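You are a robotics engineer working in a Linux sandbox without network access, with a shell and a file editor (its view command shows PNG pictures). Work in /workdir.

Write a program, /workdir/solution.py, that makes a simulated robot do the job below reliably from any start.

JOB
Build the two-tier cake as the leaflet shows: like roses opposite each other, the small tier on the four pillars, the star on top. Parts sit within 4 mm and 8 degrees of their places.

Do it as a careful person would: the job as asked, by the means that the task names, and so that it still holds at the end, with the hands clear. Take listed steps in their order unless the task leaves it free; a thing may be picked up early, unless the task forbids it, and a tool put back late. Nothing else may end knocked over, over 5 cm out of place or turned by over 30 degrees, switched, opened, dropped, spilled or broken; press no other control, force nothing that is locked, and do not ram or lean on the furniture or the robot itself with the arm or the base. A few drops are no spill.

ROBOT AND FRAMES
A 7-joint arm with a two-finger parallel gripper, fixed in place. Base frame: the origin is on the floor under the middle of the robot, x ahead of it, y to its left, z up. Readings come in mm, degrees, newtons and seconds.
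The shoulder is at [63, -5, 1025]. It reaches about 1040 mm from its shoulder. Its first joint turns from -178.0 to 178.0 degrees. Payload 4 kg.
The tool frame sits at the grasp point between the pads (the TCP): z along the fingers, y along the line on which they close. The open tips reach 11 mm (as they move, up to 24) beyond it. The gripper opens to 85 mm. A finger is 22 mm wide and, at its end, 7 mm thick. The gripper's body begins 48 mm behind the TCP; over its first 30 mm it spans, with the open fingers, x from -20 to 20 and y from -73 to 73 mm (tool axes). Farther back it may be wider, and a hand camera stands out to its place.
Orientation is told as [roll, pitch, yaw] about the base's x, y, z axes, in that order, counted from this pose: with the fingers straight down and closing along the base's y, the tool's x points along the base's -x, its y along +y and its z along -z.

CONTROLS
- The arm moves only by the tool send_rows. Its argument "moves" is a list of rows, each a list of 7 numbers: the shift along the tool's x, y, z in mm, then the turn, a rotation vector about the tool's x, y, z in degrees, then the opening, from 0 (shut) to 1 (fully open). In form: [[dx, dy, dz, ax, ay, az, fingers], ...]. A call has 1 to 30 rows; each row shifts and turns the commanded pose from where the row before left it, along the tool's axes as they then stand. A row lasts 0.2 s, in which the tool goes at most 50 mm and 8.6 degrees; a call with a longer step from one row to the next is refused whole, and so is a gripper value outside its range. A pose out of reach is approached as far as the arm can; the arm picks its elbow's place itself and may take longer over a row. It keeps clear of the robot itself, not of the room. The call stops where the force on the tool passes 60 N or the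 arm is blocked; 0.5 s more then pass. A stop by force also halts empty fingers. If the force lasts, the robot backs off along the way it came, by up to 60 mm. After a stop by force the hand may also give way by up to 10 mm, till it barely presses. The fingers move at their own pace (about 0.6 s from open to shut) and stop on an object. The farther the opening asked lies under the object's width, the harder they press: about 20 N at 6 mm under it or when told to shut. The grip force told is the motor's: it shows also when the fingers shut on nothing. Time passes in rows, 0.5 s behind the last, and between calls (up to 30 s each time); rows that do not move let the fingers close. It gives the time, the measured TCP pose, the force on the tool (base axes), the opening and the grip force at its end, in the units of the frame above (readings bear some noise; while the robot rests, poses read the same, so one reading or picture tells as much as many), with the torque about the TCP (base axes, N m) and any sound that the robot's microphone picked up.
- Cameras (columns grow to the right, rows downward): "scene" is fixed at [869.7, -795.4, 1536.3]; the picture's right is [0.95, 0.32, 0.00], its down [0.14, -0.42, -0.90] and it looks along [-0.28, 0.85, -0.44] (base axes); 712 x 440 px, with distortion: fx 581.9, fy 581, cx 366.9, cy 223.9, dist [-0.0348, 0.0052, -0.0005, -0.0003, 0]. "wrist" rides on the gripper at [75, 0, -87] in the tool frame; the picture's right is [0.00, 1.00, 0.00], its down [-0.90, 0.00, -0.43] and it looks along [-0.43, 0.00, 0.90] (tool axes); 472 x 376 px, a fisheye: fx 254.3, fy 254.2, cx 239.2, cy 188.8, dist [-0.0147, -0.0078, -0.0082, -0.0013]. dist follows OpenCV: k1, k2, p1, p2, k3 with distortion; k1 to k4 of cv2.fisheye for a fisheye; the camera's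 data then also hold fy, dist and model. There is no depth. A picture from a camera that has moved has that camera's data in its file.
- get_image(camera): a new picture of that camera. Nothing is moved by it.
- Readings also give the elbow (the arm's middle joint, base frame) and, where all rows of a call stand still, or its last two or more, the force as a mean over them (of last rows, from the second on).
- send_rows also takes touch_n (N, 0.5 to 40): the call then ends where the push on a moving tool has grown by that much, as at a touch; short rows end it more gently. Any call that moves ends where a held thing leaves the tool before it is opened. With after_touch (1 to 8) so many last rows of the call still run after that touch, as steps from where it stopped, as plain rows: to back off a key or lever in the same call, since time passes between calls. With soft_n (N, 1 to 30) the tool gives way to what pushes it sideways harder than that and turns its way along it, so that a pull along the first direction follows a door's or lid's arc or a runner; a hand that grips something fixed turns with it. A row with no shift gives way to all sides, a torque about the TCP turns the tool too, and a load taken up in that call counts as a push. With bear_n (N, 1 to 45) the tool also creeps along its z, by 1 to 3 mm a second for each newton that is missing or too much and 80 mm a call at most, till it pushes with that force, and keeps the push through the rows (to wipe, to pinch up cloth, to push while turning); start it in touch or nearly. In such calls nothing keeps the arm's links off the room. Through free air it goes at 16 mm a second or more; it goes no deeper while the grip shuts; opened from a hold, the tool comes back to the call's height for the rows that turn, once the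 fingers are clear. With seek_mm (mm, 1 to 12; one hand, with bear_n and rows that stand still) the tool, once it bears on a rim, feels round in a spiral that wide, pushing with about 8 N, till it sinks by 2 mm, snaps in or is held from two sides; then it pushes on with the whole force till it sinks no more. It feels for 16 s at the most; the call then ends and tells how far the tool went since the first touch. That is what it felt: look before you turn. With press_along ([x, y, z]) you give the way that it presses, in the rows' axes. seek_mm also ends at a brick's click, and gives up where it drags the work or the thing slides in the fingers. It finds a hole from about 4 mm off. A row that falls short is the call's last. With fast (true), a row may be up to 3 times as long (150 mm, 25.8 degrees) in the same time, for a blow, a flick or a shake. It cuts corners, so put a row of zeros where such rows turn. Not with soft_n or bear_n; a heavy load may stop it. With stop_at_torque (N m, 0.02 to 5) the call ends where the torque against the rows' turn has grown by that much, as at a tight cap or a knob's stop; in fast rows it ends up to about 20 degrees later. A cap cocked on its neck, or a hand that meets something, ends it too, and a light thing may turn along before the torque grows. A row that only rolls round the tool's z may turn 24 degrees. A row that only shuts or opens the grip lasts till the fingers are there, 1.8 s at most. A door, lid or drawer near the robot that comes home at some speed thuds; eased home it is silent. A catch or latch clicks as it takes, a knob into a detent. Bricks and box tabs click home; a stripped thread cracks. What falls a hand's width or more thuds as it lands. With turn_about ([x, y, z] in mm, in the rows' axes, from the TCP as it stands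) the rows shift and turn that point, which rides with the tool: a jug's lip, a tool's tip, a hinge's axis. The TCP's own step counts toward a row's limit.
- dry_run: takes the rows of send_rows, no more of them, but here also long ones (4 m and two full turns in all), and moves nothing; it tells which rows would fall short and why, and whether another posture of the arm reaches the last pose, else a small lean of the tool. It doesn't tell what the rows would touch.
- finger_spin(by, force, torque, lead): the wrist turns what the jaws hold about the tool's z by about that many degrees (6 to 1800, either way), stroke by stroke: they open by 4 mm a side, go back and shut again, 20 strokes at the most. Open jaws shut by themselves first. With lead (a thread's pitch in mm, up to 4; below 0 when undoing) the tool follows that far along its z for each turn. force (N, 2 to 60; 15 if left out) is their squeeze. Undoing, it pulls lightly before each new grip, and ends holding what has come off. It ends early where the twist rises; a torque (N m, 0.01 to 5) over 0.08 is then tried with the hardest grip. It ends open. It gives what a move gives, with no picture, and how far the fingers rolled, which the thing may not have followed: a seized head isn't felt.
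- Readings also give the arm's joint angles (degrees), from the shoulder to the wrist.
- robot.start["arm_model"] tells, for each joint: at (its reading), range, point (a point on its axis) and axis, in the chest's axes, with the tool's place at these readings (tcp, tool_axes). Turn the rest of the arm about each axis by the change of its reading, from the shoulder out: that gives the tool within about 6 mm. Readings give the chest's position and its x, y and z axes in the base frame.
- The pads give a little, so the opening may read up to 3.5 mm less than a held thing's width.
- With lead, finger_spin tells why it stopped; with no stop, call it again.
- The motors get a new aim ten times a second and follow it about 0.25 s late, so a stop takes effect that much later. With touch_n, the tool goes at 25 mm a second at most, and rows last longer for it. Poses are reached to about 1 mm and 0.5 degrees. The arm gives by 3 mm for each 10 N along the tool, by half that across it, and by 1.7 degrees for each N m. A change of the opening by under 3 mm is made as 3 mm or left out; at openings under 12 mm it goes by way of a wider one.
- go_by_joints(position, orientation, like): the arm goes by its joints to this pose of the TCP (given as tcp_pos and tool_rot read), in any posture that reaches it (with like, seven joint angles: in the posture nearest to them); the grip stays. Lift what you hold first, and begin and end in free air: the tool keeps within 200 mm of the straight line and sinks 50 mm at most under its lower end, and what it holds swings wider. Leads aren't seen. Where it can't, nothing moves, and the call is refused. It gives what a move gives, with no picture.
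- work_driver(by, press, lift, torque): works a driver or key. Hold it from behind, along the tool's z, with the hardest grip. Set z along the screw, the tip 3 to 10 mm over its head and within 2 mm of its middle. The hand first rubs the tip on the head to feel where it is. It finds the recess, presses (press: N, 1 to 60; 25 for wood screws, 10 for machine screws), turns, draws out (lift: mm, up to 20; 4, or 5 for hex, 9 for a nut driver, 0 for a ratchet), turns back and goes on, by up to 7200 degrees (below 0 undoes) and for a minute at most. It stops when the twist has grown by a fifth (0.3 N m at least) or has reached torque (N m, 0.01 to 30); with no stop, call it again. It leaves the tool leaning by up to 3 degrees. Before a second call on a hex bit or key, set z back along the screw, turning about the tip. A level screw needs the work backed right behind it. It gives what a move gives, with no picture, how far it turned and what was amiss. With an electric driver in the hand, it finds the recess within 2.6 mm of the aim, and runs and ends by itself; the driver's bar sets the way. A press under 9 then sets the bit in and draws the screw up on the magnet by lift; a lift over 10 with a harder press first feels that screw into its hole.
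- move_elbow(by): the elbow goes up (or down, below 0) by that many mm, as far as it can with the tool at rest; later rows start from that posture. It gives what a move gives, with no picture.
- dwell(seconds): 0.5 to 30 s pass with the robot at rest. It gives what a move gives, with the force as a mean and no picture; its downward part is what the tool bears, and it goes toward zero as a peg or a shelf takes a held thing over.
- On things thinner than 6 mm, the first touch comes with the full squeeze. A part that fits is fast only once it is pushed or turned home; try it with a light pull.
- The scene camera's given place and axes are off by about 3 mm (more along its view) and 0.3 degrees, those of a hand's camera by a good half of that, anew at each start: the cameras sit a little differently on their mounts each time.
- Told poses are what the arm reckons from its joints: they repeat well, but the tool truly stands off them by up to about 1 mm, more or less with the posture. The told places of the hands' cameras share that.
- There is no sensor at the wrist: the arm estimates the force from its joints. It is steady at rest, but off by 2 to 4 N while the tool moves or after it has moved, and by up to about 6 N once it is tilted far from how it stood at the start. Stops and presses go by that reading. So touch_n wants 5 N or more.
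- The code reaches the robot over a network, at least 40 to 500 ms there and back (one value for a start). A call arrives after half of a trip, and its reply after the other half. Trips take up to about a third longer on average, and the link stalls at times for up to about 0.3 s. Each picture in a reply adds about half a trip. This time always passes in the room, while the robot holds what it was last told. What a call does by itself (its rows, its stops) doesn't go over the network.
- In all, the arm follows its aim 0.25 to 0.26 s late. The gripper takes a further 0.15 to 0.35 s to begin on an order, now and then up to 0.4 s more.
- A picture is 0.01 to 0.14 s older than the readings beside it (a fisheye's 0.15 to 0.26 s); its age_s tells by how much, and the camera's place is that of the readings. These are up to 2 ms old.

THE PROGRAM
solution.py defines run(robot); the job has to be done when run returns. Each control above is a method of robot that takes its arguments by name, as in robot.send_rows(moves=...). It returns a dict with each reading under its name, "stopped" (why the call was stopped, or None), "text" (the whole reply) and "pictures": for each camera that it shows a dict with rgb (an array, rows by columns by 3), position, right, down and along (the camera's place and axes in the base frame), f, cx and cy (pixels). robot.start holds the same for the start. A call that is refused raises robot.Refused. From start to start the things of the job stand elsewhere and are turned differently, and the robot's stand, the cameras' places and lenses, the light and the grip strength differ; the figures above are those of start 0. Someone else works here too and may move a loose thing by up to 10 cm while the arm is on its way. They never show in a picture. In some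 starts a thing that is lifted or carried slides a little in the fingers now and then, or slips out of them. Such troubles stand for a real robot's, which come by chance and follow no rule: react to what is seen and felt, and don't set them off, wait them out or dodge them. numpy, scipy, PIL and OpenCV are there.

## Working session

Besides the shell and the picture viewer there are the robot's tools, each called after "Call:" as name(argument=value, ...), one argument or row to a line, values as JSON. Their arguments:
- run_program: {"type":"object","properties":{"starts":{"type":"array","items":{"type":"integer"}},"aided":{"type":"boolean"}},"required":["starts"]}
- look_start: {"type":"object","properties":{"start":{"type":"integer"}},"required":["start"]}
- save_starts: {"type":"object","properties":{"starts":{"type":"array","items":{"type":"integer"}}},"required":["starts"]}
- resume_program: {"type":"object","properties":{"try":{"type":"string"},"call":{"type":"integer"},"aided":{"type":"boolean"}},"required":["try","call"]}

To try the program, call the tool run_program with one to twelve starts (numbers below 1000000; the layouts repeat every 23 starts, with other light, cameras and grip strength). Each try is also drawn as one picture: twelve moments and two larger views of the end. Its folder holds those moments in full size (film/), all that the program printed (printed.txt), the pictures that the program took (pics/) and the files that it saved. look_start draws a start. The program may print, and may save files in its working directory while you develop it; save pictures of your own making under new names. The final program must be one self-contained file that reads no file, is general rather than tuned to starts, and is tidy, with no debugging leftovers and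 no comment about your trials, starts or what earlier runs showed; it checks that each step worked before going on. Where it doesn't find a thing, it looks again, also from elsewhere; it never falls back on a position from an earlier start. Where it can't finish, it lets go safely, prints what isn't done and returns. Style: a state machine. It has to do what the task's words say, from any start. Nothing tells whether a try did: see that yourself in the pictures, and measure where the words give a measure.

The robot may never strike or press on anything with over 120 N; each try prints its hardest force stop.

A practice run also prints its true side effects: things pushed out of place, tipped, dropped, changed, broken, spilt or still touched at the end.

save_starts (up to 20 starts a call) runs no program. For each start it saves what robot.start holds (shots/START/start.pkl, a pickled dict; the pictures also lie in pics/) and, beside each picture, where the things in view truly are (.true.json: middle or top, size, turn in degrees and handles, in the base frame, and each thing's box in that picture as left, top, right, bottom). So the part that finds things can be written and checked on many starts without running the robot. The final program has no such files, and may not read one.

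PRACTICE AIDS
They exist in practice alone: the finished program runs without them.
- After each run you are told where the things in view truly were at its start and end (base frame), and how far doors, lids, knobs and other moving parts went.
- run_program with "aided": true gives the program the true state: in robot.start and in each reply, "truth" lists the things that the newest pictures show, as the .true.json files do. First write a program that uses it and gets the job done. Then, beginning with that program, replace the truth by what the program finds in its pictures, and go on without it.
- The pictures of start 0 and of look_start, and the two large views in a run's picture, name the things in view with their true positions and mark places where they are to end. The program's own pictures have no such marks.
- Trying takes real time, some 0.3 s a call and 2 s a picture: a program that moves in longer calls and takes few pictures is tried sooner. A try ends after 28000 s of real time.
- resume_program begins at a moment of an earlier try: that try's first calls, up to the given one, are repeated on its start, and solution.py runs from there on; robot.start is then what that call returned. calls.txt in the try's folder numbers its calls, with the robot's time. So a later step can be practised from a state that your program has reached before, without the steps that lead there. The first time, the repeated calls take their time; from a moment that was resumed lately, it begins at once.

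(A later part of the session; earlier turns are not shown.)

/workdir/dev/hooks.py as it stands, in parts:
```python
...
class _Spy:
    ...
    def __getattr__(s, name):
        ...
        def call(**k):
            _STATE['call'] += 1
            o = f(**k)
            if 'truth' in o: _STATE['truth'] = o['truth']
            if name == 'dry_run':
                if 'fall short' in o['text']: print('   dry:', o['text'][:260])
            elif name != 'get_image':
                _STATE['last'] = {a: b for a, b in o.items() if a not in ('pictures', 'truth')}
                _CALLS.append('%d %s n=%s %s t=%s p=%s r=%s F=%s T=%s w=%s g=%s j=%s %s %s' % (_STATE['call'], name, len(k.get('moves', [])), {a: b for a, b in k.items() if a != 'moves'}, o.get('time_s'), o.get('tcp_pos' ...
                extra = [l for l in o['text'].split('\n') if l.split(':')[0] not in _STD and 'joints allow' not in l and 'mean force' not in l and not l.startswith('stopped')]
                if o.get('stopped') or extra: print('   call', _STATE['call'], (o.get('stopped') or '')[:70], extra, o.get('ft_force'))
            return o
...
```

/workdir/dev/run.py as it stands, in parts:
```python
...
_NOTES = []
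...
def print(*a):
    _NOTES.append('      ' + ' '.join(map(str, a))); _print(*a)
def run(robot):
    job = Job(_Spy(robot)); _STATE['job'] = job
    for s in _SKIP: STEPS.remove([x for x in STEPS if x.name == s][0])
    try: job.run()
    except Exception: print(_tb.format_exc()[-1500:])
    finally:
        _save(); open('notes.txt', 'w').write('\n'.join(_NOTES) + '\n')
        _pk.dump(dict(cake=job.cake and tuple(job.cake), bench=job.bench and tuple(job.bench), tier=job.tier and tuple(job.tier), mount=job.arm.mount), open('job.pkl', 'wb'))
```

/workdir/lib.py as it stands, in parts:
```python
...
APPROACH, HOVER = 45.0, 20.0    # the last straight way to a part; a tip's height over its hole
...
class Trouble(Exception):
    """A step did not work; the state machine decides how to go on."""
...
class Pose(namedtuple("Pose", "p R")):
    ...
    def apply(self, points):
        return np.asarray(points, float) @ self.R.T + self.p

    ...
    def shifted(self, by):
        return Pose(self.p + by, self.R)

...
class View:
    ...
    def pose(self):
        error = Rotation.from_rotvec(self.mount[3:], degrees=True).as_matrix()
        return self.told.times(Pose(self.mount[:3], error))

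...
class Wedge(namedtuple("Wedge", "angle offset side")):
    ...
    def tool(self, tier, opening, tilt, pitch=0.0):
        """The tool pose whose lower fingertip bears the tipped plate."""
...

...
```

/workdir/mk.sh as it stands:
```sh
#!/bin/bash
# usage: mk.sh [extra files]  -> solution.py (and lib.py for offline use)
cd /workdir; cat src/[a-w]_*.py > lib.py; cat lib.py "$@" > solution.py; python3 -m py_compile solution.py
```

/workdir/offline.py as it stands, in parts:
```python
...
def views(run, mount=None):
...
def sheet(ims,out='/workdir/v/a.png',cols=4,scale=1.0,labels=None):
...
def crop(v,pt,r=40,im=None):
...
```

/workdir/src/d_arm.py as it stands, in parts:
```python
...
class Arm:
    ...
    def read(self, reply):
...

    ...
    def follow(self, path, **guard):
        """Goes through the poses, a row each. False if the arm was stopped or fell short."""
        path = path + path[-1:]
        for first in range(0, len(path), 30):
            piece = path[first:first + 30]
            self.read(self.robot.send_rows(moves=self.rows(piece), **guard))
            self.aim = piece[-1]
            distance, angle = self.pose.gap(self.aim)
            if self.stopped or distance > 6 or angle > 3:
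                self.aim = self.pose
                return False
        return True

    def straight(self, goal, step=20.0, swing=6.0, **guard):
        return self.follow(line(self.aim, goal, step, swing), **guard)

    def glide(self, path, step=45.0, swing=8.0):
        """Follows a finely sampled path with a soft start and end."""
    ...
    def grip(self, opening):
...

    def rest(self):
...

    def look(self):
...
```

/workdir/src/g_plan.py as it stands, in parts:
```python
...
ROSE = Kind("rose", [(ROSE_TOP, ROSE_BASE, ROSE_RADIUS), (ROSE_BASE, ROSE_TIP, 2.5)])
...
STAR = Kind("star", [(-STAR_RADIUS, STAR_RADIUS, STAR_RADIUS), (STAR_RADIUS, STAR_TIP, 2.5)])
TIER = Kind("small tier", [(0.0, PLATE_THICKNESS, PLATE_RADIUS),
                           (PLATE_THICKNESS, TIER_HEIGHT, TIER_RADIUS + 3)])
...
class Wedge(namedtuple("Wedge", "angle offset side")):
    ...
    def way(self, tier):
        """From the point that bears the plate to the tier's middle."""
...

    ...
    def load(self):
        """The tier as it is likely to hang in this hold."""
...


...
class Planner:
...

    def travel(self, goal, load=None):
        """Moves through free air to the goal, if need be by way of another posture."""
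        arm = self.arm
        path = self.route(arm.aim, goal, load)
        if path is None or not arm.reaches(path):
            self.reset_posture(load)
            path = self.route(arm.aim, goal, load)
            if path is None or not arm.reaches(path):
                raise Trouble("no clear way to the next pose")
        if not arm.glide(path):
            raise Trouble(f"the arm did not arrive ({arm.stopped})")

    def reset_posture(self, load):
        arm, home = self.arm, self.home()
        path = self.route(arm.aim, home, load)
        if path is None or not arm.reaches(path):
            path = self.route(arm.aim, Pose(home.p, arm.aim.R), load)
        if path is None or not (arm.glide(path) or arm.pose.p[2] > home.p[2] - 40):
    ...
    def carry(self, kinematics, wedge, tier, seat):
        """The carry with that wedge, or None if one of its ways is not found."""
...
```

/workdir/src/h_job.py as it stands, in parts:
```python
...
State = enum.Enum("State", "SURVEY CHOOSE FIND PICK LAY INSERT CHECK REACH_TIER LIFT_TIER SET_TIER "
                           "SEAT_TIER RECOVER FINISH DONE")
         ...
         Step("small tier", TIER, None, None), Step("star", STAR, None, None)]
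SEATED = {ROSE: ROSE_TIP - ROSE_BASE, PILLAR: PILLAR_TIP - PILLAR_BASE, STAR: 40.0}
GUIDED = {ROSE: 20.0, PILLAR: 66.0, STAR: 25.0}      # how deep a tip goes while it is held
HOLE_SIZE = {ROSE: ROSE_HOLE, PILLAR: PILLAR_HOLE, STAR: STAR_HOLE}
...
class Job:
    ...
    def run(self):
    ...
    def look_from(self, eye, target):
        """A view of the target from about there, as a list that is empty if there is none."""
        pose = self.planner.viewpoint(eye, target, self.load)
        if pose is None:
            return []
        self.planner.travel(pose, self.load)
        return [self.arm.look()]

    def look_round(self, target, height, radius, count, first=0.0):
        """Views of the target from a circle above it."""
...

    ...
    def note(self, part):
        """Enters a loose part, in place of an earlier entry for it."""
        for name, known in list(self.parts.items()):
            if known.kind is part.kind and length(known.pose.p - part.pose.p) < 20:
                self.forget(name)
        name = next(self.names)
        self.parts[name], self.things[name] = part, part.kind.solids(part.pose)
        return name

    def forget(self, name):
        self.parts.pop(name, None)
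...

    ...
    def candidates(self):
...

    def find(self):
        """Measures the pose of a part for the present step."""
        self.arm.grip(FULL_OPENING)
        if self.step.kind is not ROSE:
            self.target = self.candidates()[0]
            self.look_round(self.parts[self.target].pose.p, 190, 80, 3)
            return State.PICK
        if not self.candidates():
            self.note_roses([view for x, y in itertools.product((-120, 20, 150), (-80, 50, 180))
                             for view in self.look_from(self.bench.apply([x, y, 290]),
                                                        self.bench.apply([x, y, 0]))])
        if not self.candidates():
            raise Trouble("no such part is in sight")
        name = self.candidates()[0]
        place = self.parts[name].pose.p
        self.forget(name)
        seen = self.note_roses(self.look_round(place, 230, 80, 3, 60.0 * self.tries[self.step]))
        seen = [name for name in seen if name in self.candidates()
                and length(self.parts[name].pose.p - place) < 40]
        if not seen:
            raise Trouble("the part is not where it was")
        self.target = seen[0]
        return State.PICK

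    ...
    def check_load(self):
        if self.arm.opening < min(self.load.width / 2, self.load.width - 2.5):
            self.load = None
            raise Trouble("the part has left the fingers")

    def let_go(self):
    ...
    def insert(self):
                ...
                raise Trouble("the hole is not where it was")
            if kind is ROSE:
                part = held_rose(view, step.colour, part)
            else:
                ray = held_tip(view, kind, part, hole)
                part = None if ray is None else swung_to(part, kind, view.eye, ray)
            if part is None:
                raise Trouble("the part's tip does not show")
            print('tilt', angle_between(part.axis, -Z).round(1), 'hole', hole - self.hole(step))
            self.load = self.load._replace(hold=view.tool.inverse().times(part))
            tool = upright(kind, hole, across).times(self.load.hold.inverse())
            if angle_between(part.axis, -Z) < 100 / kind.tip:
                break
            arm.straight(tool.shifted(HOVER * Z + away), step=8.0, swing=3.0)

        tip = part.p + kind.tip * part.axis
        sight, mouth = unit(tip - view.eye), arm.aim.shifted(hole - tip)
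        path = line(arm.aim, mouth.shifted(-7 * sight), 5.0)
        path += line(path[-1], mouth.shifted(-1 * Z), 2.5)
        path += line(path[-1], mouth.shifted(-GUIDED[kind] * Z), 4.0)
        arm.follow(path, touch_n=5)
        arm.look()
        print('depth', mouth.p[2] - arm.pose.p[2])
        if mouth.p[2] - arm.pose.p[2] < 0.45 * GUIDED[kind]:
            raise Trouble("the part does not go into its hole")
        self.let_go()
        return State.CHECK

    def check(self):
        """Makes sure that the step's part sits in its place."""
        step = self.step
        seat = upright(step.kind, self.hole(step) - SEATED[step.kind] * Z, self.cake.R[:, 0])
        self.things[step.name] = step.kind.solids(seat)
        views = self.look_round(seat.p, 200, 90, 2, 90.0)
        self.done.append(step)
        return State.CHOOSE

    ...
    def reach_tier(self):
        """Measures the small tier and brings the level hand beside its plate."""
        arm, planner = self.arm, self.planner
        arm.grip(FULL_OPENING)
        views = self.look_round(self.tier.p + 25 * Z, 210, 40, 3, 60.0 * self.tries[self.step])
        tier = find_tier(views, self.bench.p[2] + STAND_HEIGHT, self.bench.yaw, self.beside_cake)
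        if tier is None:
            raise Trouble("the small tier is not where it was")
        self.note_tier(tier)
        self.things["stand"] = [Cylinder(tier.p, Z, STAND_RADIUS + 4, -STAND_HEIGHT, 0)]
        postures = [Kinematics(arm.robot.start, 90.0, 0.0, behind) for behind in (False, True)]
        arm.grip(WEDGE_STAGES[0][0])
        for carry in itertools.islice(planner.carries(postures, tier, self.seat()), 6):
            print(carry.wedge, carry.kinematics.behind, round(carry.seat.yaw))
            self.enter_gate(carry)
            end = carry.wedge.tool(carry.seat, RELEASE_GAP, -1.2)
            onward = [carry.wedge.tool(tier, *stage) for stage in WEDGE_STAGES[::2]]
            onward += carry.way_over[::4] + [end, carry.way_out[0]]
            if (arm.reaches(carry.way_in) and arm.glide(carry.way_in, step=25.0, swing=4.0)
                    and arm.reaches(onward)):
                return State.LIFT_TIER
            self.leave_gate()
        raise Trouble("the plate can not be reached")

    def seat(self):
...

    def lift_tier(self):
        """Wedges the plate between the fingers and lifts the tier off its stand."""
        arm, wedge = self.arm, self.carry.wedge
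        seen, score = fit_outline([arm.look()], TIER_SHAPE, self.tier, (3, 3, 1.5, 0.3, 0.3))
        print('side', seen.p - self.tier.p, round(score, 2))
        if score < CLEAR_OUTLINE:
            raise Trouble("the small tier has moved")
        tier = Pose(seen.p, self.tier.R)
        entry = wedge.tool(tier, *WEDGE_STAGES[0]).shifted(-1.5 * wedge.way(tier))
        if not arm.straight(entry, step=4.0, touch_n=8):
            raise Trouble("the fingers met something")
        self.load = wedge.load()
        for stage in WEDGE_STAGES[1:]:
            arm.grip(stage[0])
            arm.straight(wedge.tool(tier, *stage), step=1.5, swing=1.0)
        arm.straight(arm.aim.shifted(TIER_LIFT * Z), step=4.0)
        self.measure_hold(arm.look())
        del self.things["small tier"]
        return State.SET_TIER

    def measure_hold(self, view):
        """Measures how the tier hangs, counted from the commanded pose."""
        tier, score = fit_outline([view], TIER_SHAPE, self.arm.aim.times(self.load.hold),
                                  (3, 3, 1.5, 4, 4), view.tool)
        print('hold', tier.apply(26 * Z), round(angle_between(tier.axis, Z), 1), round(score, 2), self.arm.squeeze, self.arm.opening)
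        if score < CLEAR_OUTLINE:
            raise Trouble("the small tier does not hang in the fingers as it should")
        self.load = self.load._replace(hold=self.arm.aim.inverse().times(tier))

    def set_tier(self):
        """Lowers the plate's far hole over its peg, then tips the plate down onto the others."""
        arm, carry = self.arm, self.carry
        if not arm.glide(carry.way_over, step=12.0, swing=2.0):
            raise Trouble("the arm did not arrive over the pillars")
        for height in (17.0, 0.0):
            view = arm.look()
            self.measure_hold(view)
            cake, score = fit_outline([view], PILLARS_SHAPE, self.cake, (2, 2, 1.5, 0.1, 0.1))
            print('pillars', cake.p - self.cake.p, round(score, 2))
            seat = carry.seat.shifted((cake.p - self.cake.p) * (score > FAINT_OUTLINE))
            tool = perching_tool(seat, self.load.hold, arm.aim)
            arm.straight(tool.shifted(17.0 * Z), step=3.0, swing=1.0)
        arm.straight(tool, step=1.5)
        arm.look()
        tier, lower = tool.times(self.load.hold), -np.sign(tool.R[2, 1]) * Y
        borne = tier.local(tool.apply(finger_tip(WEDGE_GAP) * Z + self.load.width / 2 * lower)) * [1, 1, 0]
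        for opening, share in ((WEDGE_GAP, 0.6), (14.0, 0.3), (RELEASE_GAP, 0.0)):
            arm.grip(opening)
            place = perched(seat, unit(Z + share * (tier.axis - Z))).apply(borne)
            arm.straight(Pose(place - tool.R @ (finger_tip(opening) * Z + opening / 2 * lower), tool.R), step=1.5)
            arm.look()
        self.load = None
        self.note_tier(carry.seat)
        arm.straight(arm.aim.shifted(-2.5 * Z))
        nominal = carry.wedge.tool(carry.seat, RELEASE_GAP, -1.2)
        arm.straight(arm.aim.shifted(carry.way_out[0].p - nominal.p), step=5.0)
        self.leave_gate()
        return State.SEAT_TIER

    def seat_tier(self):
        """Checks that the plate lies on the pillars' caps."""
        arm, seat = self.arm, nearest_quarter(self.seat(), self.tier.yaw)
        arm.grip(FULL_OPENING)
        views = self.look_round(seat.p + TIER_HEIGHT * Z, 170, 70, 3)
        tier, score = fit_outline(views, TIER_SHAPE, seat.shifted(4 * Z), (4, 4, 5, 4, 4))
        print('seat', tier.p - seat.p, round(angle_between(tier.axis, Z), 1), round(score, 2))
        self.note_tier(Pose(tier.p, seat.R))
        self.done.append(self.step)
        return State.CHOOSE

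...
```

```bash
cd /workdir && python3 - <<'EOF'
import re
p='src/h_job.py'; s=open(p).read()
s=s.replace('''        if pose is None:
            return []
        self.planner.travel(pose, self.load)
        return [self.arm.look()]
''','''        if pose is None or not self.planner.try_travel(pose, self.load):
            return []
        return [self.arm.look()]
''')
s=s.replace("STAR: 40.0}","STAR: 47.0}").replace("PILLAR: 66.0, STAR: 25.0}","PILLAR: 64.0, STAR: 36.0}")
s=s.replace('''            self.look_round(self.parts[self.target].pose.p, 190, 80, 3)
''','')
s=s.replace('''        self.forget(name)
        arm.look()
        arm.straight(grasp.shifted(45 * Z), step=8.0)
        self.check_load()
        arm.look()
''','''        self.forget(name)
        arm.straight(grasp.shifted(45 * Z), step=8.0)
        self.check_load()
''')
s=s.replace('''        self.load = None
        arm.look()
        arm.straight(arm.aim.shifted(-APPROACH''','''        self.load = None
        arm.straight(arm.aim.shifted(-APPROACH''')
s=s.replace('''        arm.follow(path, touch_n=5)
        arm.look()
        print('depth', mouth.p[2] - arm.pose.p[2])
''','''        arm.follow(path, touch_n=5)
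        note('depth', round(mouth.p[2] - arm.pose.p[2], 1))
''')
s=s.replace("print('tilt'","note('tilt'").replace("print('side'","note('side'").replace("print('hold'","note('hold'").replace("print('pillars'","note('pillars'").replace("print('seat'","note('seat'").replace("print(carry.wedge","note(carry.wedge")
s=s.replace('''        views = self.look_round(seat.p, 200, 90, 2, 90.0)
''','''        views = [self.arm.look()]
        if step.kind is STAR:
            views += self.look_round(seat.p, 130, 130, 3, 90.0)
''')
s=s.replace('''        arm.straight(tool, step=1.5)
        arm.look()
''','''        arm.straight(tool, step=1.5)
''').replace('''tool.R), step=1.5)
            arm.look()
''','''tool.R), step=1.5)
        arm.look()
''')
s=s.replace('''            arm.grip(stage[0])
            arm.straight(wedge.tool''','''            if stage[0] != arm.asked:
                arm.grip(stage[0])
            arm.straight(wedge.tool''')
s=s.replace('''            arm.grip(opening)
            place = perched''','''            if opening != arm.asked:
                arm.grip(opening)
            place = perched''')
s=s.replace('''        arm = self.arm
        if self.load is not None:
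            return State.FINISH
''','''        arm = self.arm
        arm.rest()
        arm.look()
        if self.load is not None and self.load.kind is not TIER:
            if arm.opening < min(self.load.width / 2, self.load.width - 2.5):
                self.load = None
            else:
                self.tries[self.step] += 1
                if self.tries[self.step] > 4:
                    return State.FINISH
                arm.straight(arm.aim.shifted(35 * Z), step=8.0)
                return State.INSERT
        if self.load is not None:
            return State.FINISH
''')
s=s.replace('''        if self.step.kind is not ROSE:
            self.target''','''        if self.step.kind is not ROSE:
            if not self.candidates():
                self.look_round(np.r_[self.arm.aim.p[:2], self.bench.p[2]], 260, 80, 3)
                return State.FINISH
            self.target''')
open(p,'w').write(s)
p='src/g_plan.py'; s=open(p).read()
s=s.replace('''    def travel(self, goal, load=None):
        """Moves through free air to the goal, if need be by way of another posture."""
''','''    def travel(self, goal, load=None):
        if not self.try_travel(goal, load):
            raise Trouble("no clear way to the next pose")

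    def try_travel(self, goal, load=None):
        """Moves through free air to the goal, if need be by way of another posture.

        False if there is no way."""
''').replace('''                raise Trouble("no clear way to the next pose")
        if not arm.glide(path):
            raise Trouble(f"the arm did not arrive ({arm.stopped})")
''','''                return False
        if not arm.glide(path):
            raise Trouble(f"the arm did not arrive ({arm.stopped})")
        return True
''')
open(p,'w').write(s)
p='dev/run.py'; s=open(p).read()
s=s.replace("def run(robot):","def note(*a): _NOTES.append('      ' + ' '.join(map(str, a)))\ndef run(robot):")
open(p,'w').write(s)
p='dev/hooks.py'; s=open(p).read()
s=s.replace("print('   dry:', o['text'][:260])","note('   dry:', o['text'][:260])")
open(p,'w').write(s)
EOF
./mk.sh dev/hooks.py dev/run.py; grep -n "print(" src/*.py
```

```text
src/h_job.py:41:                print(f"{self.step.name if self.step else 'survey'}: {trouble}")
src/h_job.py:472:        print("Not done: " + ", ".join(missing) if missing else "The cake is built.")
```

Call:
run_program(
  starts=[1,2,3,4,5,6,7,8,10,11,12,13],
  aided=true,
)

```text
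start 1: the program ran to its end; ended at 247 s after 184 calls; force stops 0; side effects: none; picture: runs/034_start1/film.png
truly, at the start (base frame, mm): large cake tier middle [304.0, 404.0, 891.0], turned 135.0 degrees; small cake tier middle [115.0, 574.0, 921.0], turned -45.0 degrees; cake pillar middle [417.0, 272.0, 920.0], turned -45.0 degrees; pink sugar rose middle [639.0, 239.0, 863.0], turned 112.0 degrees; cake pillar middle [454.0, 235.0, 920.0], turned -45.0 degrees; pink sugar rose middle [558.0, 313.0, 863.0], turned 113.0 degrees; cake pillar middle [540.0, 151.0, 920.0], turned -45.0 degrees; yellow sugar rose middle [540.0, 220.0, 863.0], turned 34.0 degrees; cake pillar middle [576.0, 113.0, 920.0], turned -45.0 degrees; yellow sugar rose middle [529.0, 396.0, 859.0], turned 45.0 degrees; star topper middle [496.0, 191.0, 904.0], turned -45.0 degrees; fountain auger middle [592.0, 26.0, 928.0], turned -45.0 degrees; fountain column middle [655.0, 90.0, 930.0], turned -45.0 degrees
truly, at the end (base frame, mm): large cake tier middle [304.0, 404.0, 891.0], turned 135.0 degrees; small cake tier middle [115.0, 574.0, 921.0], turned -45.0 degrees; cake pillar middle [417.0, 272.0, 920.0], turned -45.0 degrees; pink sugar rose middle [639.0, 239.0, 863.0], turned 112.0 degrees; cake pillar middle [454.0, 235.0, 920.0], turned -45.0 degrees; pink sugar rose middle [359.0, 460.0, 926.0], turned -141.0 degrees; cake pillar middle [540.0, 151.0, 920.0], turned -45.0 degrees; yellow sugar rose middle [540.0, 220.0, 863.0], turned 34.0 degrees; cake pillar middle [576.0, 113.0, 920.0], turned -45.0 degrees; yellow sugar rose middle [529.0, 396.0, 859.0], turned 45.0 degrees; star topper middle [496.0, 191.0, 904.0], turned -45.0 degrees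; fountain column middle [655.0, 90.0, 930.0], turned -45.0 degrees; cake leaflet middle [532.0, 594.0, 983.0], turned -43.0 degrees; fountain auger middle [592.0, 26.0, 928.0], turned -45.0 degrees
left yellow rose: the part has moved
left yellow rose: the part has moved
left yellow rose: the part has moved
left yellow rose: the part has moved
left yellow rose: the part has moved
left yellow rose: the part has moved
Not done: left yellow rose, right yellow rose, front pink rose, back left pillar, back right pillar, front left pillar, front right pillar, small tier, star

start 2: the program ran to its end; ended at 793 s after 456 calls; force stops 0; side effects: tc star is still touched; picture: runs/034_start2/film.png
truly, at the start (base frame, mm): large cake tier middle [392.0, 418.0, 891.0], turned -50.0 degrees; small cake tier middle [185.0, 574.0, 921.0], turned -45.0 degrees; cake pillar middle [488.0, 271.0, 920.0], turned -45.0 degrees; pink sugar rose middle [634.0, 315.0, 863.0], turned -101.0 degrees; cake pillar middle [525.0, 235.0, 920.0], turned -45.0 degrees; pink sugar rose middle [759.0, 243.0, 863.0], turned -104.0 degrees; cake pillar middle [611.0, 151.0, 920.0], turned -45.0 degrees; yellow sugar rose middle [564.0, 66.0, 863.0], turned 29.0 degrees; cake pillar middle [646.0, 113.0, 920.0], turned -45.0 degrees; yellow sugar rose middle [587.0, 361.0, 859.0], turned -36.0 degrees; star topper middle [567.0, 190.0, 904.0], turned -45.0 degrees
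truly, at the end (base frame, mm): large cake tier middle [391.0, 418.0, 891.0], turned -50.0 degrees; small cake tier middle [390.0, 421.0, 1006.0], turned -50.0 degrees; pink sugar rose middle [451.0, 468.0, 926.0], turned 176.0 degrees; cake pillar middle [457.0, 413.0, 927.0], turned -23.0 degrees; pink sugar rose middle [331.0, 367.0, 926.0], turned -153.0 degrees; yellow sugar rose middle [442.0, 358.0, 926.0], turned -112.0 degrees; cake pillar middle [385.0, 352.0, 927.0], turned -4.0 degrees; star topper middle [392.0, 419.0, 1059.0], turned -50.0 degrees; cake leaflet middle [667.0, 537.0, 983.0], turned -38.0 degrees
right yellow rose: the fingers shut to 20.1 mm
right yellow rose: the part has moved
   call 332 stopped in row 21: the force on the tool changed by as much as was ask [] [0.5, 1.5, -0.6]
   call 433 stopped in row 14: the force on the tool changed by as much as was ask [] [1.6, -1.5, 3.1]
star: the part does not go into its hole
   call 440 stopped in row 13: the force on the tool changed by as much as was ask [] [2.0, -0.7, 3.0]
star: the part does not go into its hole
   call 447 stopped in row 13: the force on the tool changed by as much as was ask [] [0.4, -0.5, 1.1]
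star: the part does not go into its hole
   call 454 stopped in row 14: the force on the tool changed by as much as was ask [] [1.1, -0.3, 2.7]
star: the part does not go into its hole
Not done: star

start 3: the program ran to its end; ended at 206 s after 150 calls; force stops 0; side effects: none; picture: runs/034_start3/film.png
truly, at the start (base frame, mm): large cake tier middle [329.0, 367.0, 891.0], turned -49.0 degrees; small cake tier middle [150.0, 539.0, 921.0], turned -45.0 degrees; cake pillar middle [453.0, 236.0, 920.0], turned -45.0 degrees; pink sugar rose middle [565.0, -23.0, 863.0], turned 47.0 degrees; cake pillar middle [489.0, 199.0, 920.0], turned -45.0 degrees; pink sugar rose middle [510.0, 48.0, 859.0], turned -128.0 degrees; cake pillar middle [576.0, 115.0, 920.0], turned -45.0 degrees; yellow sugar rose middle [563.0, 281.0, 863.0], turned -161.0 degrees; cake pillar middle [611.0, 78.0, 920.0], turned -45.0 degrees; yellow sugar rose middle [641.0, 233.0, 863.0], turned 81.0 degrees; star topper middle [532.0, 155.0, 904.0], turned -45.0 degrees; fountain auger middle [627.0, -9.0, 928.0], turned -45.0 degrees; fountain column middle [691.0, 54.0, 930.0], turned -45.0 degrees
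truly, at the end (base frame, mm): large cake tier middle [329.0, 367.0, 891.0], turned -49.0 degrees; small cake tier middle [150.0, 539.0, 921.0], turned -45.0 degrees; cake pillar middle [453.0, 236.0, 920.0], turned -45.0 degrees; pink sugar rose middle [565.0, -23.0, 863.0], turned 47.0 degrees; cake pillar middle [489.0, 199.0, 920.0], turned -45.0 degrees; pink sugar rose middle [506.0, 49.0, 863.0], turned -128.0 degrees; cake pillar middle [576.0, 115.0, 920.0], turned -45.0 degrees; yellow sugar rose middle [563.0, 281.0, 863.0], turned -161.0 degrees; cake pillar middle [611.0, 78.0, 920.0], turned -45.0 degrees; yellow sugar rose middle [641.0, 233.0, 863.0], turned 81.0 degrees; star topper middle [532.0, 155.0, 904.0], turned -45.0 degrees; fountain auger middle [627.0, -9.0, 928.0], turned -45.0 degrees; fountain column middle [691.0, 54.0, 930.0], turned -45.0 degrees; fountain basin middle [774.0, -72.0, 868.0], turned -45.0 degrees
back pink rose: the fingers shut to 18.8 mm
back pink rose: the fingers shut to 19.6 mm
back pink rose: the fingers shut to 18.8 mm
back pink rose: the fingers shut to 18.4 mm
back pink rose: the fingers shut to 18.8 mm
back pink rose: the fingers shut to 18.4 mm
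Not done: back pink rose, left yellow rose, right yellow rose, front pink rose, back left pillar, back right pillar, front left pillar, front right pillar, small tier, star

start 4: the program ran to its end; ended at 351 s after 233 calls; force stops 0; side effects: none; picture: runs/034_start4/film.png
truly, at the start (base frame, mm): large cake tier middle [459.0, 266.0, 891.0], turned -47.0 degrees; small cake tier middle [221.0, 397.0, 921.0], turned -45.0 degrees; cake pillar middle [523.0, 95.0, 920.0], turned -45.0 degrees; pink sugar rose middle [737.0, 147.0, 863.0], turned -26.0 degrees; cake pillar middle [560.0, 58.0, 920.0], turned -45.0 degrees; pink sugar rose middle [826.0, 87.0, 863.0], turned 122.0 degrees; cake pillar middle [646.0, -26.0, 920.0], turned -45.0 degrees; yellow sugar rose middle [604.0, 174.0, 863.0], turned 159.0 degrees; cake pillar middle [682.0, -64.0, 920.0], turned -45.0 degrees; yellow sugar rose middle [716.0, 8.0, 859.0], turned -145.0 degrees; star topper middle [602.0, 14.0, 904.0], turned -45.0 degrees; cake leaflet middle [634.0, 452.0, 983.0], turned -48.0 degrees
truly, at the end (base frame, mm): large cake tier middle [459.0, 266.0, 891.0], turned -47.0 degrees; small cake tier middle [221.0, 397.0, 921.0], turned -45.0 degrees; cake pillar middle [523.0, 95.0, 920.0], turned -45.0 degrees; cake pillar middle [560.0, 58.0, 920.0], turned -45.0 degrees; pink sugar rose middle [826.0, 87.0, 863.0], turned 122.0 degrees; cake pillar middle [646.0, -26.0, 920.0], turned -45.0 degrees; yellow sugar rose middle [407.0, 323.0, 926.0], turned -143.0 degrees; cake pillar middle [682.0, -64.0, 920.0], turned -45.0 degrees; yellow sugar rose middle [716.0, 8.0, 859.0], turned -145.0 degrees; star topper middle [602.0,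 14.0, 904.0], turned -45.0 degrees; fountain column middle [762.0, -87.0, 930.0], turned -45.0 degrees; fountain auger middle [698.0, -151.0, 928.0], turned -45.0 degrees; fountain basin middle [845.0, -213.0, 868.0], turned -45.0 degrees; cake leaflet middle [634.0, 452.0, 983.0], turned -48.0 degrees
  return _methods._mean(a, axis=axis, dtype=dtype,
  ret = ret.dtype.type(ret / rcount)
right yellow rose: the part has moved
right yellow rose: the part has moved
right yellow rose: the part has moved
right yellow rose: the part has moved
right yellow rose: the part has moved
right yellow rose: the part has moved
Not done: right yellow rose, front pink rose, back left pillar, back right pillar, front left pillar, front right pillar, small tier, star

start 5: the program ran to its end; ended at 541 s after 370 calls; force stops 0; side effects: none; picture: runs/034_start5/film.png
truly, at the start (base frame, mm): large cake tier middle [317.0, 351.0, 891.0], turned -39.0 degrees; small cake tier middle [115.0, 503.0, 921.0], turned -45.0 degrees; cake pillar middle [417.0, 201.0, 920.0], turned -45.0 degrees; pink sugar rose middle [659.0, 127.0, 863.0], turned -160.0 degrees; cake pillar middle [454.0, 164.0, 920.0], turned -45.0 degrees; pink sugar rose middle [457.0, 232.0, 863.0], turned 83.0 degrees; cake pillar middle [540.0, 80.0, 920.0], turned -45.0 degrees; yellow sugar rose middle [382.0, 88.0, 863.0], turned -177.0 degrees; cake pillar middle [576.0, 42.0, 920.0], turned -45.0 degrees; yellow sugar rose middle [656.0, 230.0, 859.0], turned 173.0 degrees; star topper middle [496.0, 120.0, 904.0], turned -45.0 degrees
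truly, at the end (base frame, mm): large cake tier middle [317.0, 351.0, 891.0], turned -39.0 degrees; small cake tier middle [115.0, 503.0, 921.0], turned -45.0 degrees; cake pillar middle [417.0, 201.0, 920.0], turned -45.0 degrees; pink sugar rose middle [659.0, 127.0, 863.0], turned -160.0 degrees; cake pillar middle [454.0, 164.0, 920.0], turned -45.0 degrees; pink sugar rose middle [367.0, 410.0, 926.0], turned -159.0 degrees; cake pillar middle [540.0, 80.0, 920.0], turned -45.0 degrees; yellow sugar rose middle [630.0, 230.0, 863.0], turned -135.0 degrees; cake pillar middle [576.0, 42.0, 920.0], turned -45.0 degrees; yellow sugar rose middle [256.0, 400.0, 926.0], turned -157.0 degrees; star topper middle [496.0, 120.0, 904.0], turned -45.0 degrees; cake leaflet middle [530.0, 537.0, 983.0], turned -38.0 degrees; fountain column middle [655.0, 19.0, 930.0], turned -45.0 degrees; fountain auger middle [592.0, -45.0, 928.0], turned -45.0 degrees
back pink rose: the part has moved
back pink rose: the part has moved
back pink rose: the part has moved
back pink rose: the part has moved
left yellow rose: the part has moved
left yellow rose: the part is not where it was
right yellow rose: the part has moved
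right yellow rose: the part has moved
right yellow rose: the part has moved
right yellow rose: the part has moved
right yellow rose: the part has moved
Not done: right yellow rose, front pink rose, back left pillar, back right pillar, front left pillar, front right pillar, small tier, star

start 6: the program ran to its end; ended at 441 s after 365 calls; force stops 0; side effects: none; picture: runs/034_start6/film.png
truly, at the start (base frame, mm): large cake tier middle [457.0, 378.0, 891.0], turned -41.0 degrees; small cake tier middle [256.0, 503.0, 921.0], turned -45.0 degrees; cake pillar middle [559.0, 201.0, 920.0], turned -45.0 degrees; pink sugar rose middle [750.0, 178.0, 863.0], turned -8.0 degrees; cake pillar middle [595.0, 164.0, 920.0], turned -45.0 degrees; pink sugar rose middle [654.0, 304.0, 863.0], turned 129.0 degrees; cake pillar middle [682.0, 80.0, 920.0], turned -45.0 degrees; yellow sugar rose middle [718.0, 249.0, 863.0], turned -75.0 degrees; cake pillar middle [717.0, 42.0, 920.0], turned -45.0 degrees; yellow sugar rose middle [615.0, 241.0, 859.0], turned -37.0 degrees; star topper middle [638.0, 120.0, 904.0], turned -45.0 degrees
truly, at the end (base frame, mm): large cake tier middle [457.0, 378.0, 891.0], turned -41.0 degrees; small cake tier middle [256.0, 503.0, 921.0], turned -45.0 degrees; cake pillar middle [559.0, 201.0, 920.0], turned -45.0 degrees; pink sugar rose middle [750.0, 178.0, 863.0], turned -8.0 degrees; cake pillar middle [595.0, 164.0, 920.0], turned -45.0 degrees; pink sugar rose middle [508.0, 437.0, 926.0], turned 165.0 degrees; cake pillar middle [682.0, 80.0, 920.0], turned -45.0 degrees; yellow sugar rose middle [398.0, 430.0, 926.0], turned -175.0 degrees; cake pillar middle [717.0, 42.0, 920.0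], turned -45.0 degrees; yellow sugar rose middle [828.0, 133.0, 859.0], turned 54.0 degrees; star topper middle [638.0, 120.0, 904.0], turned -45.0 degrees; fountain column middle [797.0, 19.0, 930.0], turned -45.0 degrees; fountain auger middle [733.0, -45.0, 928.0], turned -45.0 degrees; fountain basin middle [880.0, -107.0, 868.0], turned -45.0 degrees; cake leaflet middle [686.0, 529.0, 983.0], turned -44.0 degrees
left yellow rose: the part is not where it was
right yellow rose: the part is not where it was
right yellow rose: the part is not where it was
right yellow rose: the part is not where it was
right yellow rose: the part is not where it was
right yellow rose: the part is not where it was
right yellow rose: the part is not where it was
Not done: right yellow rose, front pink rose, back left pillar, back right pillar, front left pillar, front right pillar, small tier, star

start 7: the program ran to its end; ended at 360 s after 226 calls; force stops 0; side effects: none; picture: runs/034_start7/film.png
truly, at the start (base frame, mm): large cake tier middle [391.0, 284.0, 891.0], turned -38.0 degrees; small cake tier middle [185.0, 433.0, 921.0], turned -45.0 degrees; cake pillar middle [488.0, 130.0, 920.0], turned -45.0 degrees; cake pillar middle [525.0, 93.0, 920.0], turned -45.0 degrees; pink sugar rose middle [615.0, -99.0, 863.0], turned -31.0 degrees; cake pillar middle [611.0, 9.0, 920.0], turned -45.0 degrees; yellow sugar rose middle [741.0, 125.0, 863.0], turned -66.0 degrees; cake pillar middle [646.0, -28.0, 920.0], turned -45.0 degrees; yellow sugar rose middle [596.0, 238.0, 859.0], turned -26.0 degrees; star topper middle [567.0, 49.0, 904.0], turned -45.0 degrees
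truly, at the end (base frame, mm): large cake tier middle [391.0, 284.0, 891.0], turned -38.0 degrees; small cake tier middle [185.0, 433.0, 921.0], turned -45.0 degrees; cake pillar middle [488.0, 130.0, 920.0], turned -45.0 degrees; pink sugar rose middle [439.0, 345.0, 926.0], turned -145.0 degrees; cake pillar middle [525.0, 93.0, 920.0], turned -45.0 degrees; cake pillar middle [611.0, 9.0, 920.0], turned -45.0 degrees; yellow sugar rose middle [741.0, 125.0, 863.0], turned -66.0 degrees; cake pillar middle [646.0, -28.0, 920.0], turned -45.0 degrees; yellow sugar rose middle [675.0, 62.0, 863.0], turned -157.0 degrees; star topper middle [567.0, 49.0, 904.0], turned -45.0 degrees; fountain column middle [726.0, -52.0, 930.0], turned -45.0 degrees; fountain auger middle [663.0, -115.0, 928.0], turned -45.0 degrees; cake leaflet middle [607.0, 455.0, 983.0], turned -50.0 degrees; fountain basin middle [810.0, -178.0, 868.0], turned -45.0 degrees
   call 104 stopped in row 11: the force on the tool changed by as much as was ask [] [2.5, -0.3, 0.1]
back pink rose: the part does not go into its hole
left yellow rose: the part has moved
left yellow rose: the part has moved
left yellow rose: the part has moved
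left yellow rose: the part has moved
left yellow rose: the part has moved
Not done: left yellow rose, right yellow rose, front pink rose, back left pillar, back right pillar, front left pillar, front right pillar, small tier, star

start 8: the program ran to its end; ended at 211 s after 159 calls; force stops 0; side effects: none; picture: runs/034_start8/film.png
truly, at the start (base frame, mm): large cake tier middle [412.0, 223.0, 891.0], turned -135.0 degrees; small cake tier middle [221.0, 397.0, 921.0], turned -45.0 degrees; cake pillar middle [523.0, 95.0, 920.0], turned -45.0 degrees; pink sugar rose middle [496.0, 37.0, 880.0], turned -45.0 degrees; cake pillar middle [560.0, 58.0, 920.0], turned -45.0 degrees; pink sugar rose middle [654.0, -142.0, 864.0], turned -90.0 degrees; cake pillar middle [646.0, -26.0, 920.0], turned -45.0 degrees; yellow sugar rose middle [589.0, 140.0, 863.0], turned 81.0 degrees; cake pillar middle [682.0, -64.0, 920.0], turned -45.0 degrees; yellow sugar rose middle [687.0, 92.0, 863.0], turned 43.0 degrees; star topper middle [602.0, 14.0, 904.0], turned -45.0 degrees; fountain auger middle [699.0, -151.0, 928.0], turned -45.0 degrees; fountain column middle [762.0, -87.0, 930.0], turned -45.0 degrees; cake leaflet middle [678.0, 398.0, 983.0], turned -49.0 degrees
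truly, at the end (base frame, mm): large cake tier middle [412.0, 223.0, 891.0], turned -135.0 degrees; small cake tier middle [221.0, 397.0, 921.0], turned -45.0 degrees; cake pillar middle [523.0, 95.0, 920.0], turned -45.0 degrees; pink sugar rose middle [466.0, 278.0, 926.0], turned -27.0 degrees; cake pillar middle [560.0, 58.0, 920.0], turned -45.0 degrees; pink sugar rose middle [654.0, -142.0, 864.0], turned -90.0 degrees; cake pillar middle [646.0, -26.0, 920.0], turned -45.0 degrees; yellow sugar rose middle [782.0, 22.0, 863.0], turned -134.0 degrees; cake pillar middle [682.0, -64.0, 920.0], turned -45.0 degrees; yellow sugar rose middle [687.0, 92.0, 863.0], turned 43.0 degrees; star topper middle [602.0, 14.0, 904.0], turned -45.0 degrees; fountain column middle [762.0, -87.0, 930.0], turned -45.0 degrees; fountain auger middle [699.0, -151.0, 928.0], turned -45.0 degrees; cake leaflet middle [678.0, 398.0, 983.0], turned -49.0 degrees; fountain basin middle [845.0, -213.0, 868.0], turned -45.0 degrees
left yellow rose: the part has moved
left yellow rose: the part has moved
left yellow rose: the part has moved
left yellow rose: the part has moved
left yellow rose: the part has moved
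Not done: left yellow rose, right yellow rose, front pink rose, back left pillar, back right pillar, front left pillar, front right pillar, small tier, star

start 10: the program ran to its end; ended at 256 s after 188 calls; force stops 0; side effects: none; picture: runs/034_start10/film.png
truly, at the start (base frame, mm): large cake tier middle [343.0, 456.0, 891.0], turned -44.0 degrees; small cake tier middle [115.0, 574.0, 921.0], turned -45.0 degrees; cake pillar middle [417.0, 271.0, 920.0], turned -45.0 degrees; pink sugar rose middle [531.0, 368.0, 863.0], turned -31.0 degrees; cake pillar middle [454.0, 235.0, 920.0], turned -45.0 degrees; pink sugar rose middle [504.0, 256.0, 863.0], turned 99.0 degrees; cake pillar middle [540.0, 151.0, 920.0], turned -45.0 degrees; yellow sugar rose middle [658.0, 231.0, 863.0], turned 135.0 degrees; cake pillar middle [576.0, 113.0, 920.0], turned -45.0 degrees; yellow sugar rose middle [547.0, 7.0, 863.0], turned -34.0 degrees; star topper middle [496.0, 191.0, 904.0], turned -45.0 degrees; fountain auger middle [592.0, 26.0, 928.0], turned -45.0 degrees; fountain column middle [656.0, 90.0, 930.0], turned -45.0 degrees; cake leaflet middle [558.0, 591.0, 983.0], turned -46.0 degrees
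truly, at the end (base frame, mm): large cake tier middle [343.0, 456.0, 891.0], turned -44.0 degrees; small cake tier middle [115.0, 574.0, 921.0], turned -45.0 degrees; cake pillar middle [417.0, 271.0, 920.0], turned -45.0 degrees; pink sugar rose middle [398.0, 511.0, 926.0], turned -82.0 degrees; cake pillar middle [454.0, 235.0, 920.0], turned -45.0 degrees; pink sugar rose middle [504.0, 256.0, 863.0], turned 99.0 degrees; cake pillar middle [540.0, 151.0, 920.0], turned -45.0 degrees; yellow sugar rose middle [677.0, 198.0, 863.0], turned -134.0 degrees; cake pillar middle [576.0, 113.0, 920.0], turned -45.0 degrees; yellow sugar rose middle [547.0, 7.0, 863.0], turned -34.0 degrees; star topper middle [496.0, 191.0, 904.0], turned -45.0 degrees; fountain column middle [656.0, 90.0, 930.0], turned -45.0 degrees; fountain auger middle [592.0, 26.0, 928.0], turned -45.0 degrees; cake leaflet middle [558.0, 591.0, 983.0], turned -46.0 degrees; fountain basin middle [739.0, -36.0, 868.0], turned -45.0 degrees
left yellow rose: the part has moved
left yellow rose: the part has moved
left yellow rose: the part has moved
left yellow rose: the part has moved
left yellow rose: the part has moved
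Not done: left yellow rose, right yellow rose, front pink rose, back left pillar, back right pillar, front left pillar, front right pillar, small tier, star

start 11: the program ran to its end; ended at 289 s after 211 calls; force stops 0; side effects: none; picture: runs/034_start11/film.png
truly, at the start (base frame, mm): large cake tier middle [285.0, 339.0, 891.0], turned -43.0 degrees; small cake tier middle [79.0, 468.0, 921.0], turned -45.0 degrees; cake pillar middle [382.0, 165.0, 920.0], turned -45.0 degrees; pink sugar rose middle [508.0, -72.0, 874.0], turned -15.0 degrees; cake pillar middle [419.0, 129.0, 920.0], turned -45.0 degrees; pink sugar rose middle [457.0, 255.0, 863.0], turned 60.0 degrees; cake pillar middle [505.0, 45.0, 920.0], turned -45.0 degrees; yellow sugar rose middle [440.0, 23.0, 880.0], turned -45.0 degrees; cake pillar middle [540.0, 7.0, 920.0], turned -45.0 degrees; yellow sugar rose middle [531.0, 180.0, 863.0], turned -3.0 degrees; star topper middle [461.0, 84.0, 904.0], turned -45.0 degrees; fountain auger middle [556.0, -80.0, 928.0], turned -45.0 degrees; fountain column middle [620.0, -16.0, 930.0], turned -45.0 degrees
truly, at the end (base frame, mm): large cake tier middle [285.0, 339.0, 891.0], turned -43.0 degrees; small cake tier middle [79.0, 468.0, 921.0], turned -45.0 degrees; cake pillar middle [382.0, 165.0, 920.0], turned -45.0 degrees; pink sugar rose middle [338.0, 396.0, 926.0], turned -135.0 degrees; cake pillar middle [419.0, 129.0, 920.0], turned -45.0 degrees; pink sugar rose middle [457.0, 255.0, 863.0], turned 60.0 degrees; cake pillar middle [505.0, 45.0, 920.0], turned -45.0 degrees; yellow sugar rose middle [440.0, 23.0, 880.0], turned -45.0 degrees; cake pillar middle [540.0, 7.0, 920.0],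 turned -45.0 degrees; yellow sugar rose middle [635.0, 155.0, 859.0], turned -134.0 degrees; star topper middle [461.0, 84.0, 904.0], turned -45.0 degrees; fountain column middle [620.0, -16.0, 930.0], turned -45.0 degrees; fountain auger middle [556.0, -80.0, 928.0], turned -45.0 degrees; cake leaflet middle [474.0, 525.0, 983.0], turned -38.0 degrees; fountain basin middle [704.0, -142.0, 868.0], turned -45.0 degrees
left yellow rose: the part has moved
left yellow rose: the part has moved
left yellow rose: the part has moved
left yellow rose: the part has moved
left yellow rose: the part has moved
Not done: left yellow rose, right yellow rose, front pink rose, back left pillar, back right pillar, front left pillar, front right pillar, small tier, star

start 12: the program ran to its end; ended at 156 s after 112 calls; force stops 0; side effects: none; picture: runs/034_start12/film.png
truly, at the start (base frame, mm): large cake tier middle [478.0, 390.0, 891.0], turned -44.0 degrees; small cake tier middle [256.0, 503.0, 921.0], turned -45.0 degrees; cake pillar middle [559.0, 201.0, 920.0], turned -45.0 degrees; pink sugar rose middle [754.0, 288.0, 863.0], turned 144.0 degrees; cake pillar middle [595.0, 164.0, 920.0], turned -45.0 degrees; pink sugar rose middle [687.0, -28.0, 863.0], turned 114.0 degrees; cake pillar middle [682.0, 80.0, 920.0], turned -45.0 degrees; yellow sugar rose middle [616.0, 6.0, 863.0], turned 4.0 degrees; cake pillar middle [717.0, 42.0, 920.0], turned -45.0 degrees; yellow sugar rose middle [808.0, 230.0, 859.0], turned 110.0 degrees; star topper middle [638.0, 120.0, 904.0], turned -45.0 degrees
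truly, at the end (base frame, mm): large cake tier middle [478.0, 390.0, 891.0], turned -44.0 degrees; small cake tier middle [256.0, 503.0, 921.0], turned -45.0 degrees; cake pillar middle [559.0, 201.0, 920.0], turned -45.0 degrees; pink sugar rose middle [754.0, 288.0, 863.0], turned 144.0 degrees; cake pillar middle [595.0, 164.0, 920.0], turned -45.0 degrees; pink sugar rose middle [687.0, -28.0, 863.0], turned 114.0 degrees; cake pillar middle [682.0, 80.0, 920.0], turned -45.0 degrees; yellow sugar rose middle [616.0, 6.0, 863.0], turned 4.0 degrees; cake pillar middle [717.0, 42.0, 920.0], turned -45.0 degrees; yellow sugar rose middle [808.0, 230.0, 859.0], turned 110.0 degrees; star topper middle [638.0, 120.0, 904.0], turned -45.0 degrees; fountain auger middle [733.0, -45.0, 928.0], turned -45.0 degrees; fountain column middle [797.0, 19.0, 930.0], turned -45.0 degrees; fountain basin middle [880.0, -107.0, 868.0], turned -45.0 degrees
back pink rose: the part is not where it was
back pink rose: the part can not be reached
back pink rose: the part can not be reached
   call 70  ['out of reach, approached as far as the arm can: row 3 (row 3: joint 6 at its end (1 is at the shoulder); short by 5.0 mm and 0.0 degrees)'] [0.4, 0.2, -1.8]
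back pink rose: the part can not be reached
back pink rose: the part can not be reached
back pink rose: the part can not be reached
Not done: back pink rose, left yellow rose, right yellow rose, front pink rose, back left pillar, back right pillar, front left pillar, front right pillar, small tier, star

start 13: the program ran to its end; ended at 322 s after 215 calls; force stops 0; side effects: none; picture: runs/034_start13/film.png
truly, at the start (base frame, mm): large cake tier middle [383.0, 329.0, 891.0], turned 142.0 degrees; small cake tier middle [185.0, 503.0, 921.0], turned -45.0 degrees; cake pillar middle [488.0, 201.0, 920.0], turned -45.0 degrees; pink sugar rose middle [634.0, 249.0, 863.0], turned 108.0 degrees; cake pillar middle [525.0, 164.0, 920.0], turned -45.0 degrees; pink sugar rose middle [549.0, 205.0, 863.0], turned -109.0 degrees; cake pillar middle [611.0, 80.0, 920.0], turned -45.0 degrees; yellow sugar rose middle [459.0, 85.0, 863.0], turned -146.0 degrees; cake pillar middle [646.0, 42.0, 920.0], turned -45.0 degrees; yellow sugar rose middle [588.0, 16.0, 880.0], turned -45.0 degrees; star topper middle [567.0, 120.0, 904.0], turned -45.0 degrees
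truly, at the end (base frame, mm): large cake tier middle [383.0, 329.0, 891.0], turned 142.0 degrees; small cake tier middle [185.0, 503.0, 921.0], turned -45.0 degrees; cake pillar middle [488.0, 201.0, 920.0], turned -45.0 degrees; pink sugar rose middle [431.0, 390.0, 926.0], turned -174.0 degrees; cake pillar middle [525.0, 164.0, 920.0], turned -45.0 degrees; pink sugar rose middle [590.0, 179.0, 863.0], turned -123.0 degrees; cake pillar middle [611.0, 80.0, 920.0], turned -45.0 degrees; yellow sugar rose middle [708.0, 164.0, 863.0], turned -137.0 degrees; cake pillar middle [646.0, 42.0, 920.0], turned -45.0 degrees; yellow sugar rose middle [588.0, 16.0, 880.0], turned -45.0 degrees; star topper middle [567.0, 120.0, 904.0], turned -45.0 degrees; fountain column middle [726.0, 19.0, 930.0], turned -45.0 degrees; cake leaflet middle [627.0, 512.0, 983.0], turned -44.0 degrees; fountain auger middle [663.0, -45.0, 928.0], turned -45.0 degrees; fountain basin middle [810.0, -107.0, 868.0], turned -45.0 degrees
back pink rose: the part has left the fingers
left yellow rose: the fingers shut to 19.2 mm
left yellow rose: the part has moved
left yellow rose: the part has moved
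left yellow rose: the part has moved
left yellow rose: the part has moved
Not done: left yellow rose, right yellow rose, front pink rose, back left pillar, back right pillar, front left pillar, front right pillar, small tier, star
```

```bash
cd /workdir; cat > t21.py <<'EOF'
from offline import *
import sys
ims=[];labs=[]
for run in sys.argv[1:]:
    V=views('034_start'+run)
    vs=[v for v in V if v.tag.endswith('pick')]
    for v in vs[-1:]+vs[:1]:
        ims.append(crop(v,v.tool.apply([0,0,62]),70)); labs.append('%s/%d %s'%(run,v.n,v.step[:10]))
sheet(ims,cols=6,scale=1.8,labels=labs)
EOF
python3 t21.py 1 4 5 7 8 10 11 13 3; cat runs/034_start1/notes.txt | cut -c1-140 | head -30
```

```text
/survey c0 v0-10 cpu4 t41.0 
back pink rose/choose c30 v10-10 cpu0 t41.0 
back pink rose/find c30 v10-13 cpu1 t51.8 [-36.8 142.4  13.3] tilt 90
back pink rose/pick c40 v13-14 cpu3 t67.0 hold [ 0.  0. 17.] ax [-1.0, 0.0, 0.0] w 25.8
back pink rose/lay c47 v14-14 cpu0 t77.5 
back pink rose/choose c52 v14-14 cpu0 t77.5 
back pink rose/find c52 v14-17 cpu1 t88.6 [ -2.2 169.4  13.3] tilt 91
back pink rose/pick c62 v17-18 cpu0 t101.8 hold [-3.  0. 19.] ax [0.59, 0.0, 0.81] w 25.5
      tilt 1.1 hole [ 0.1  0.3 -0. ]
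      depth 19.6
back pink rose/insert c69 v18-19 cpu1 t113.8 
back pink rose/check c75 v19-20 cpu0 t113.8 
left yellow rose/choose c76 v20-20 cpu0 t113.8 
left yellow rose/find c76 v20-23 cpu1 t126.6 [-106.7  165.6   13.3] tilt 73
left yellow rose/pick c86 v23-24 cpu0 t134.8 
      left yellow rose: the part has moved
left yellow rose/recover c90 v24-25 cpu0 t139.2 
left yellow rose/choose c94 v25-25 cpu0 t139.2 
left yellow rose/find c94 v25-28 cpu1 t150.8 [-106.9  164.6   13.3] tilt 73
left yellow rose/pick c104 v28-29 cpu0 t156.9 
      left yellow rose: the part has moved
left yellow rose/recover c108 v29-30 cpu0 t161.4 
left yellow rose/choose c112 v30-30 cpu0 t161.4 
left yellow rose/find c112 v30-33 cpu0 t172.7 [-107.1  165.2   13.4] tilt 73
left yellow rose/pick c122 v33-34 cpu0 t178.5 
      left yellow rose: the part has moved
left yellow rose/recover c126 v34-35 cpu0 t183.0 
left yellow rose/choose c130 v35-35 cpu0 t183.0 
left yellow rose/find c130 v35-38 cpu1 t193.8 [-106.7  165.    13.4] tilt 73
left yellow rose/pick c140 v38-39 cpu0 t199.7 
```

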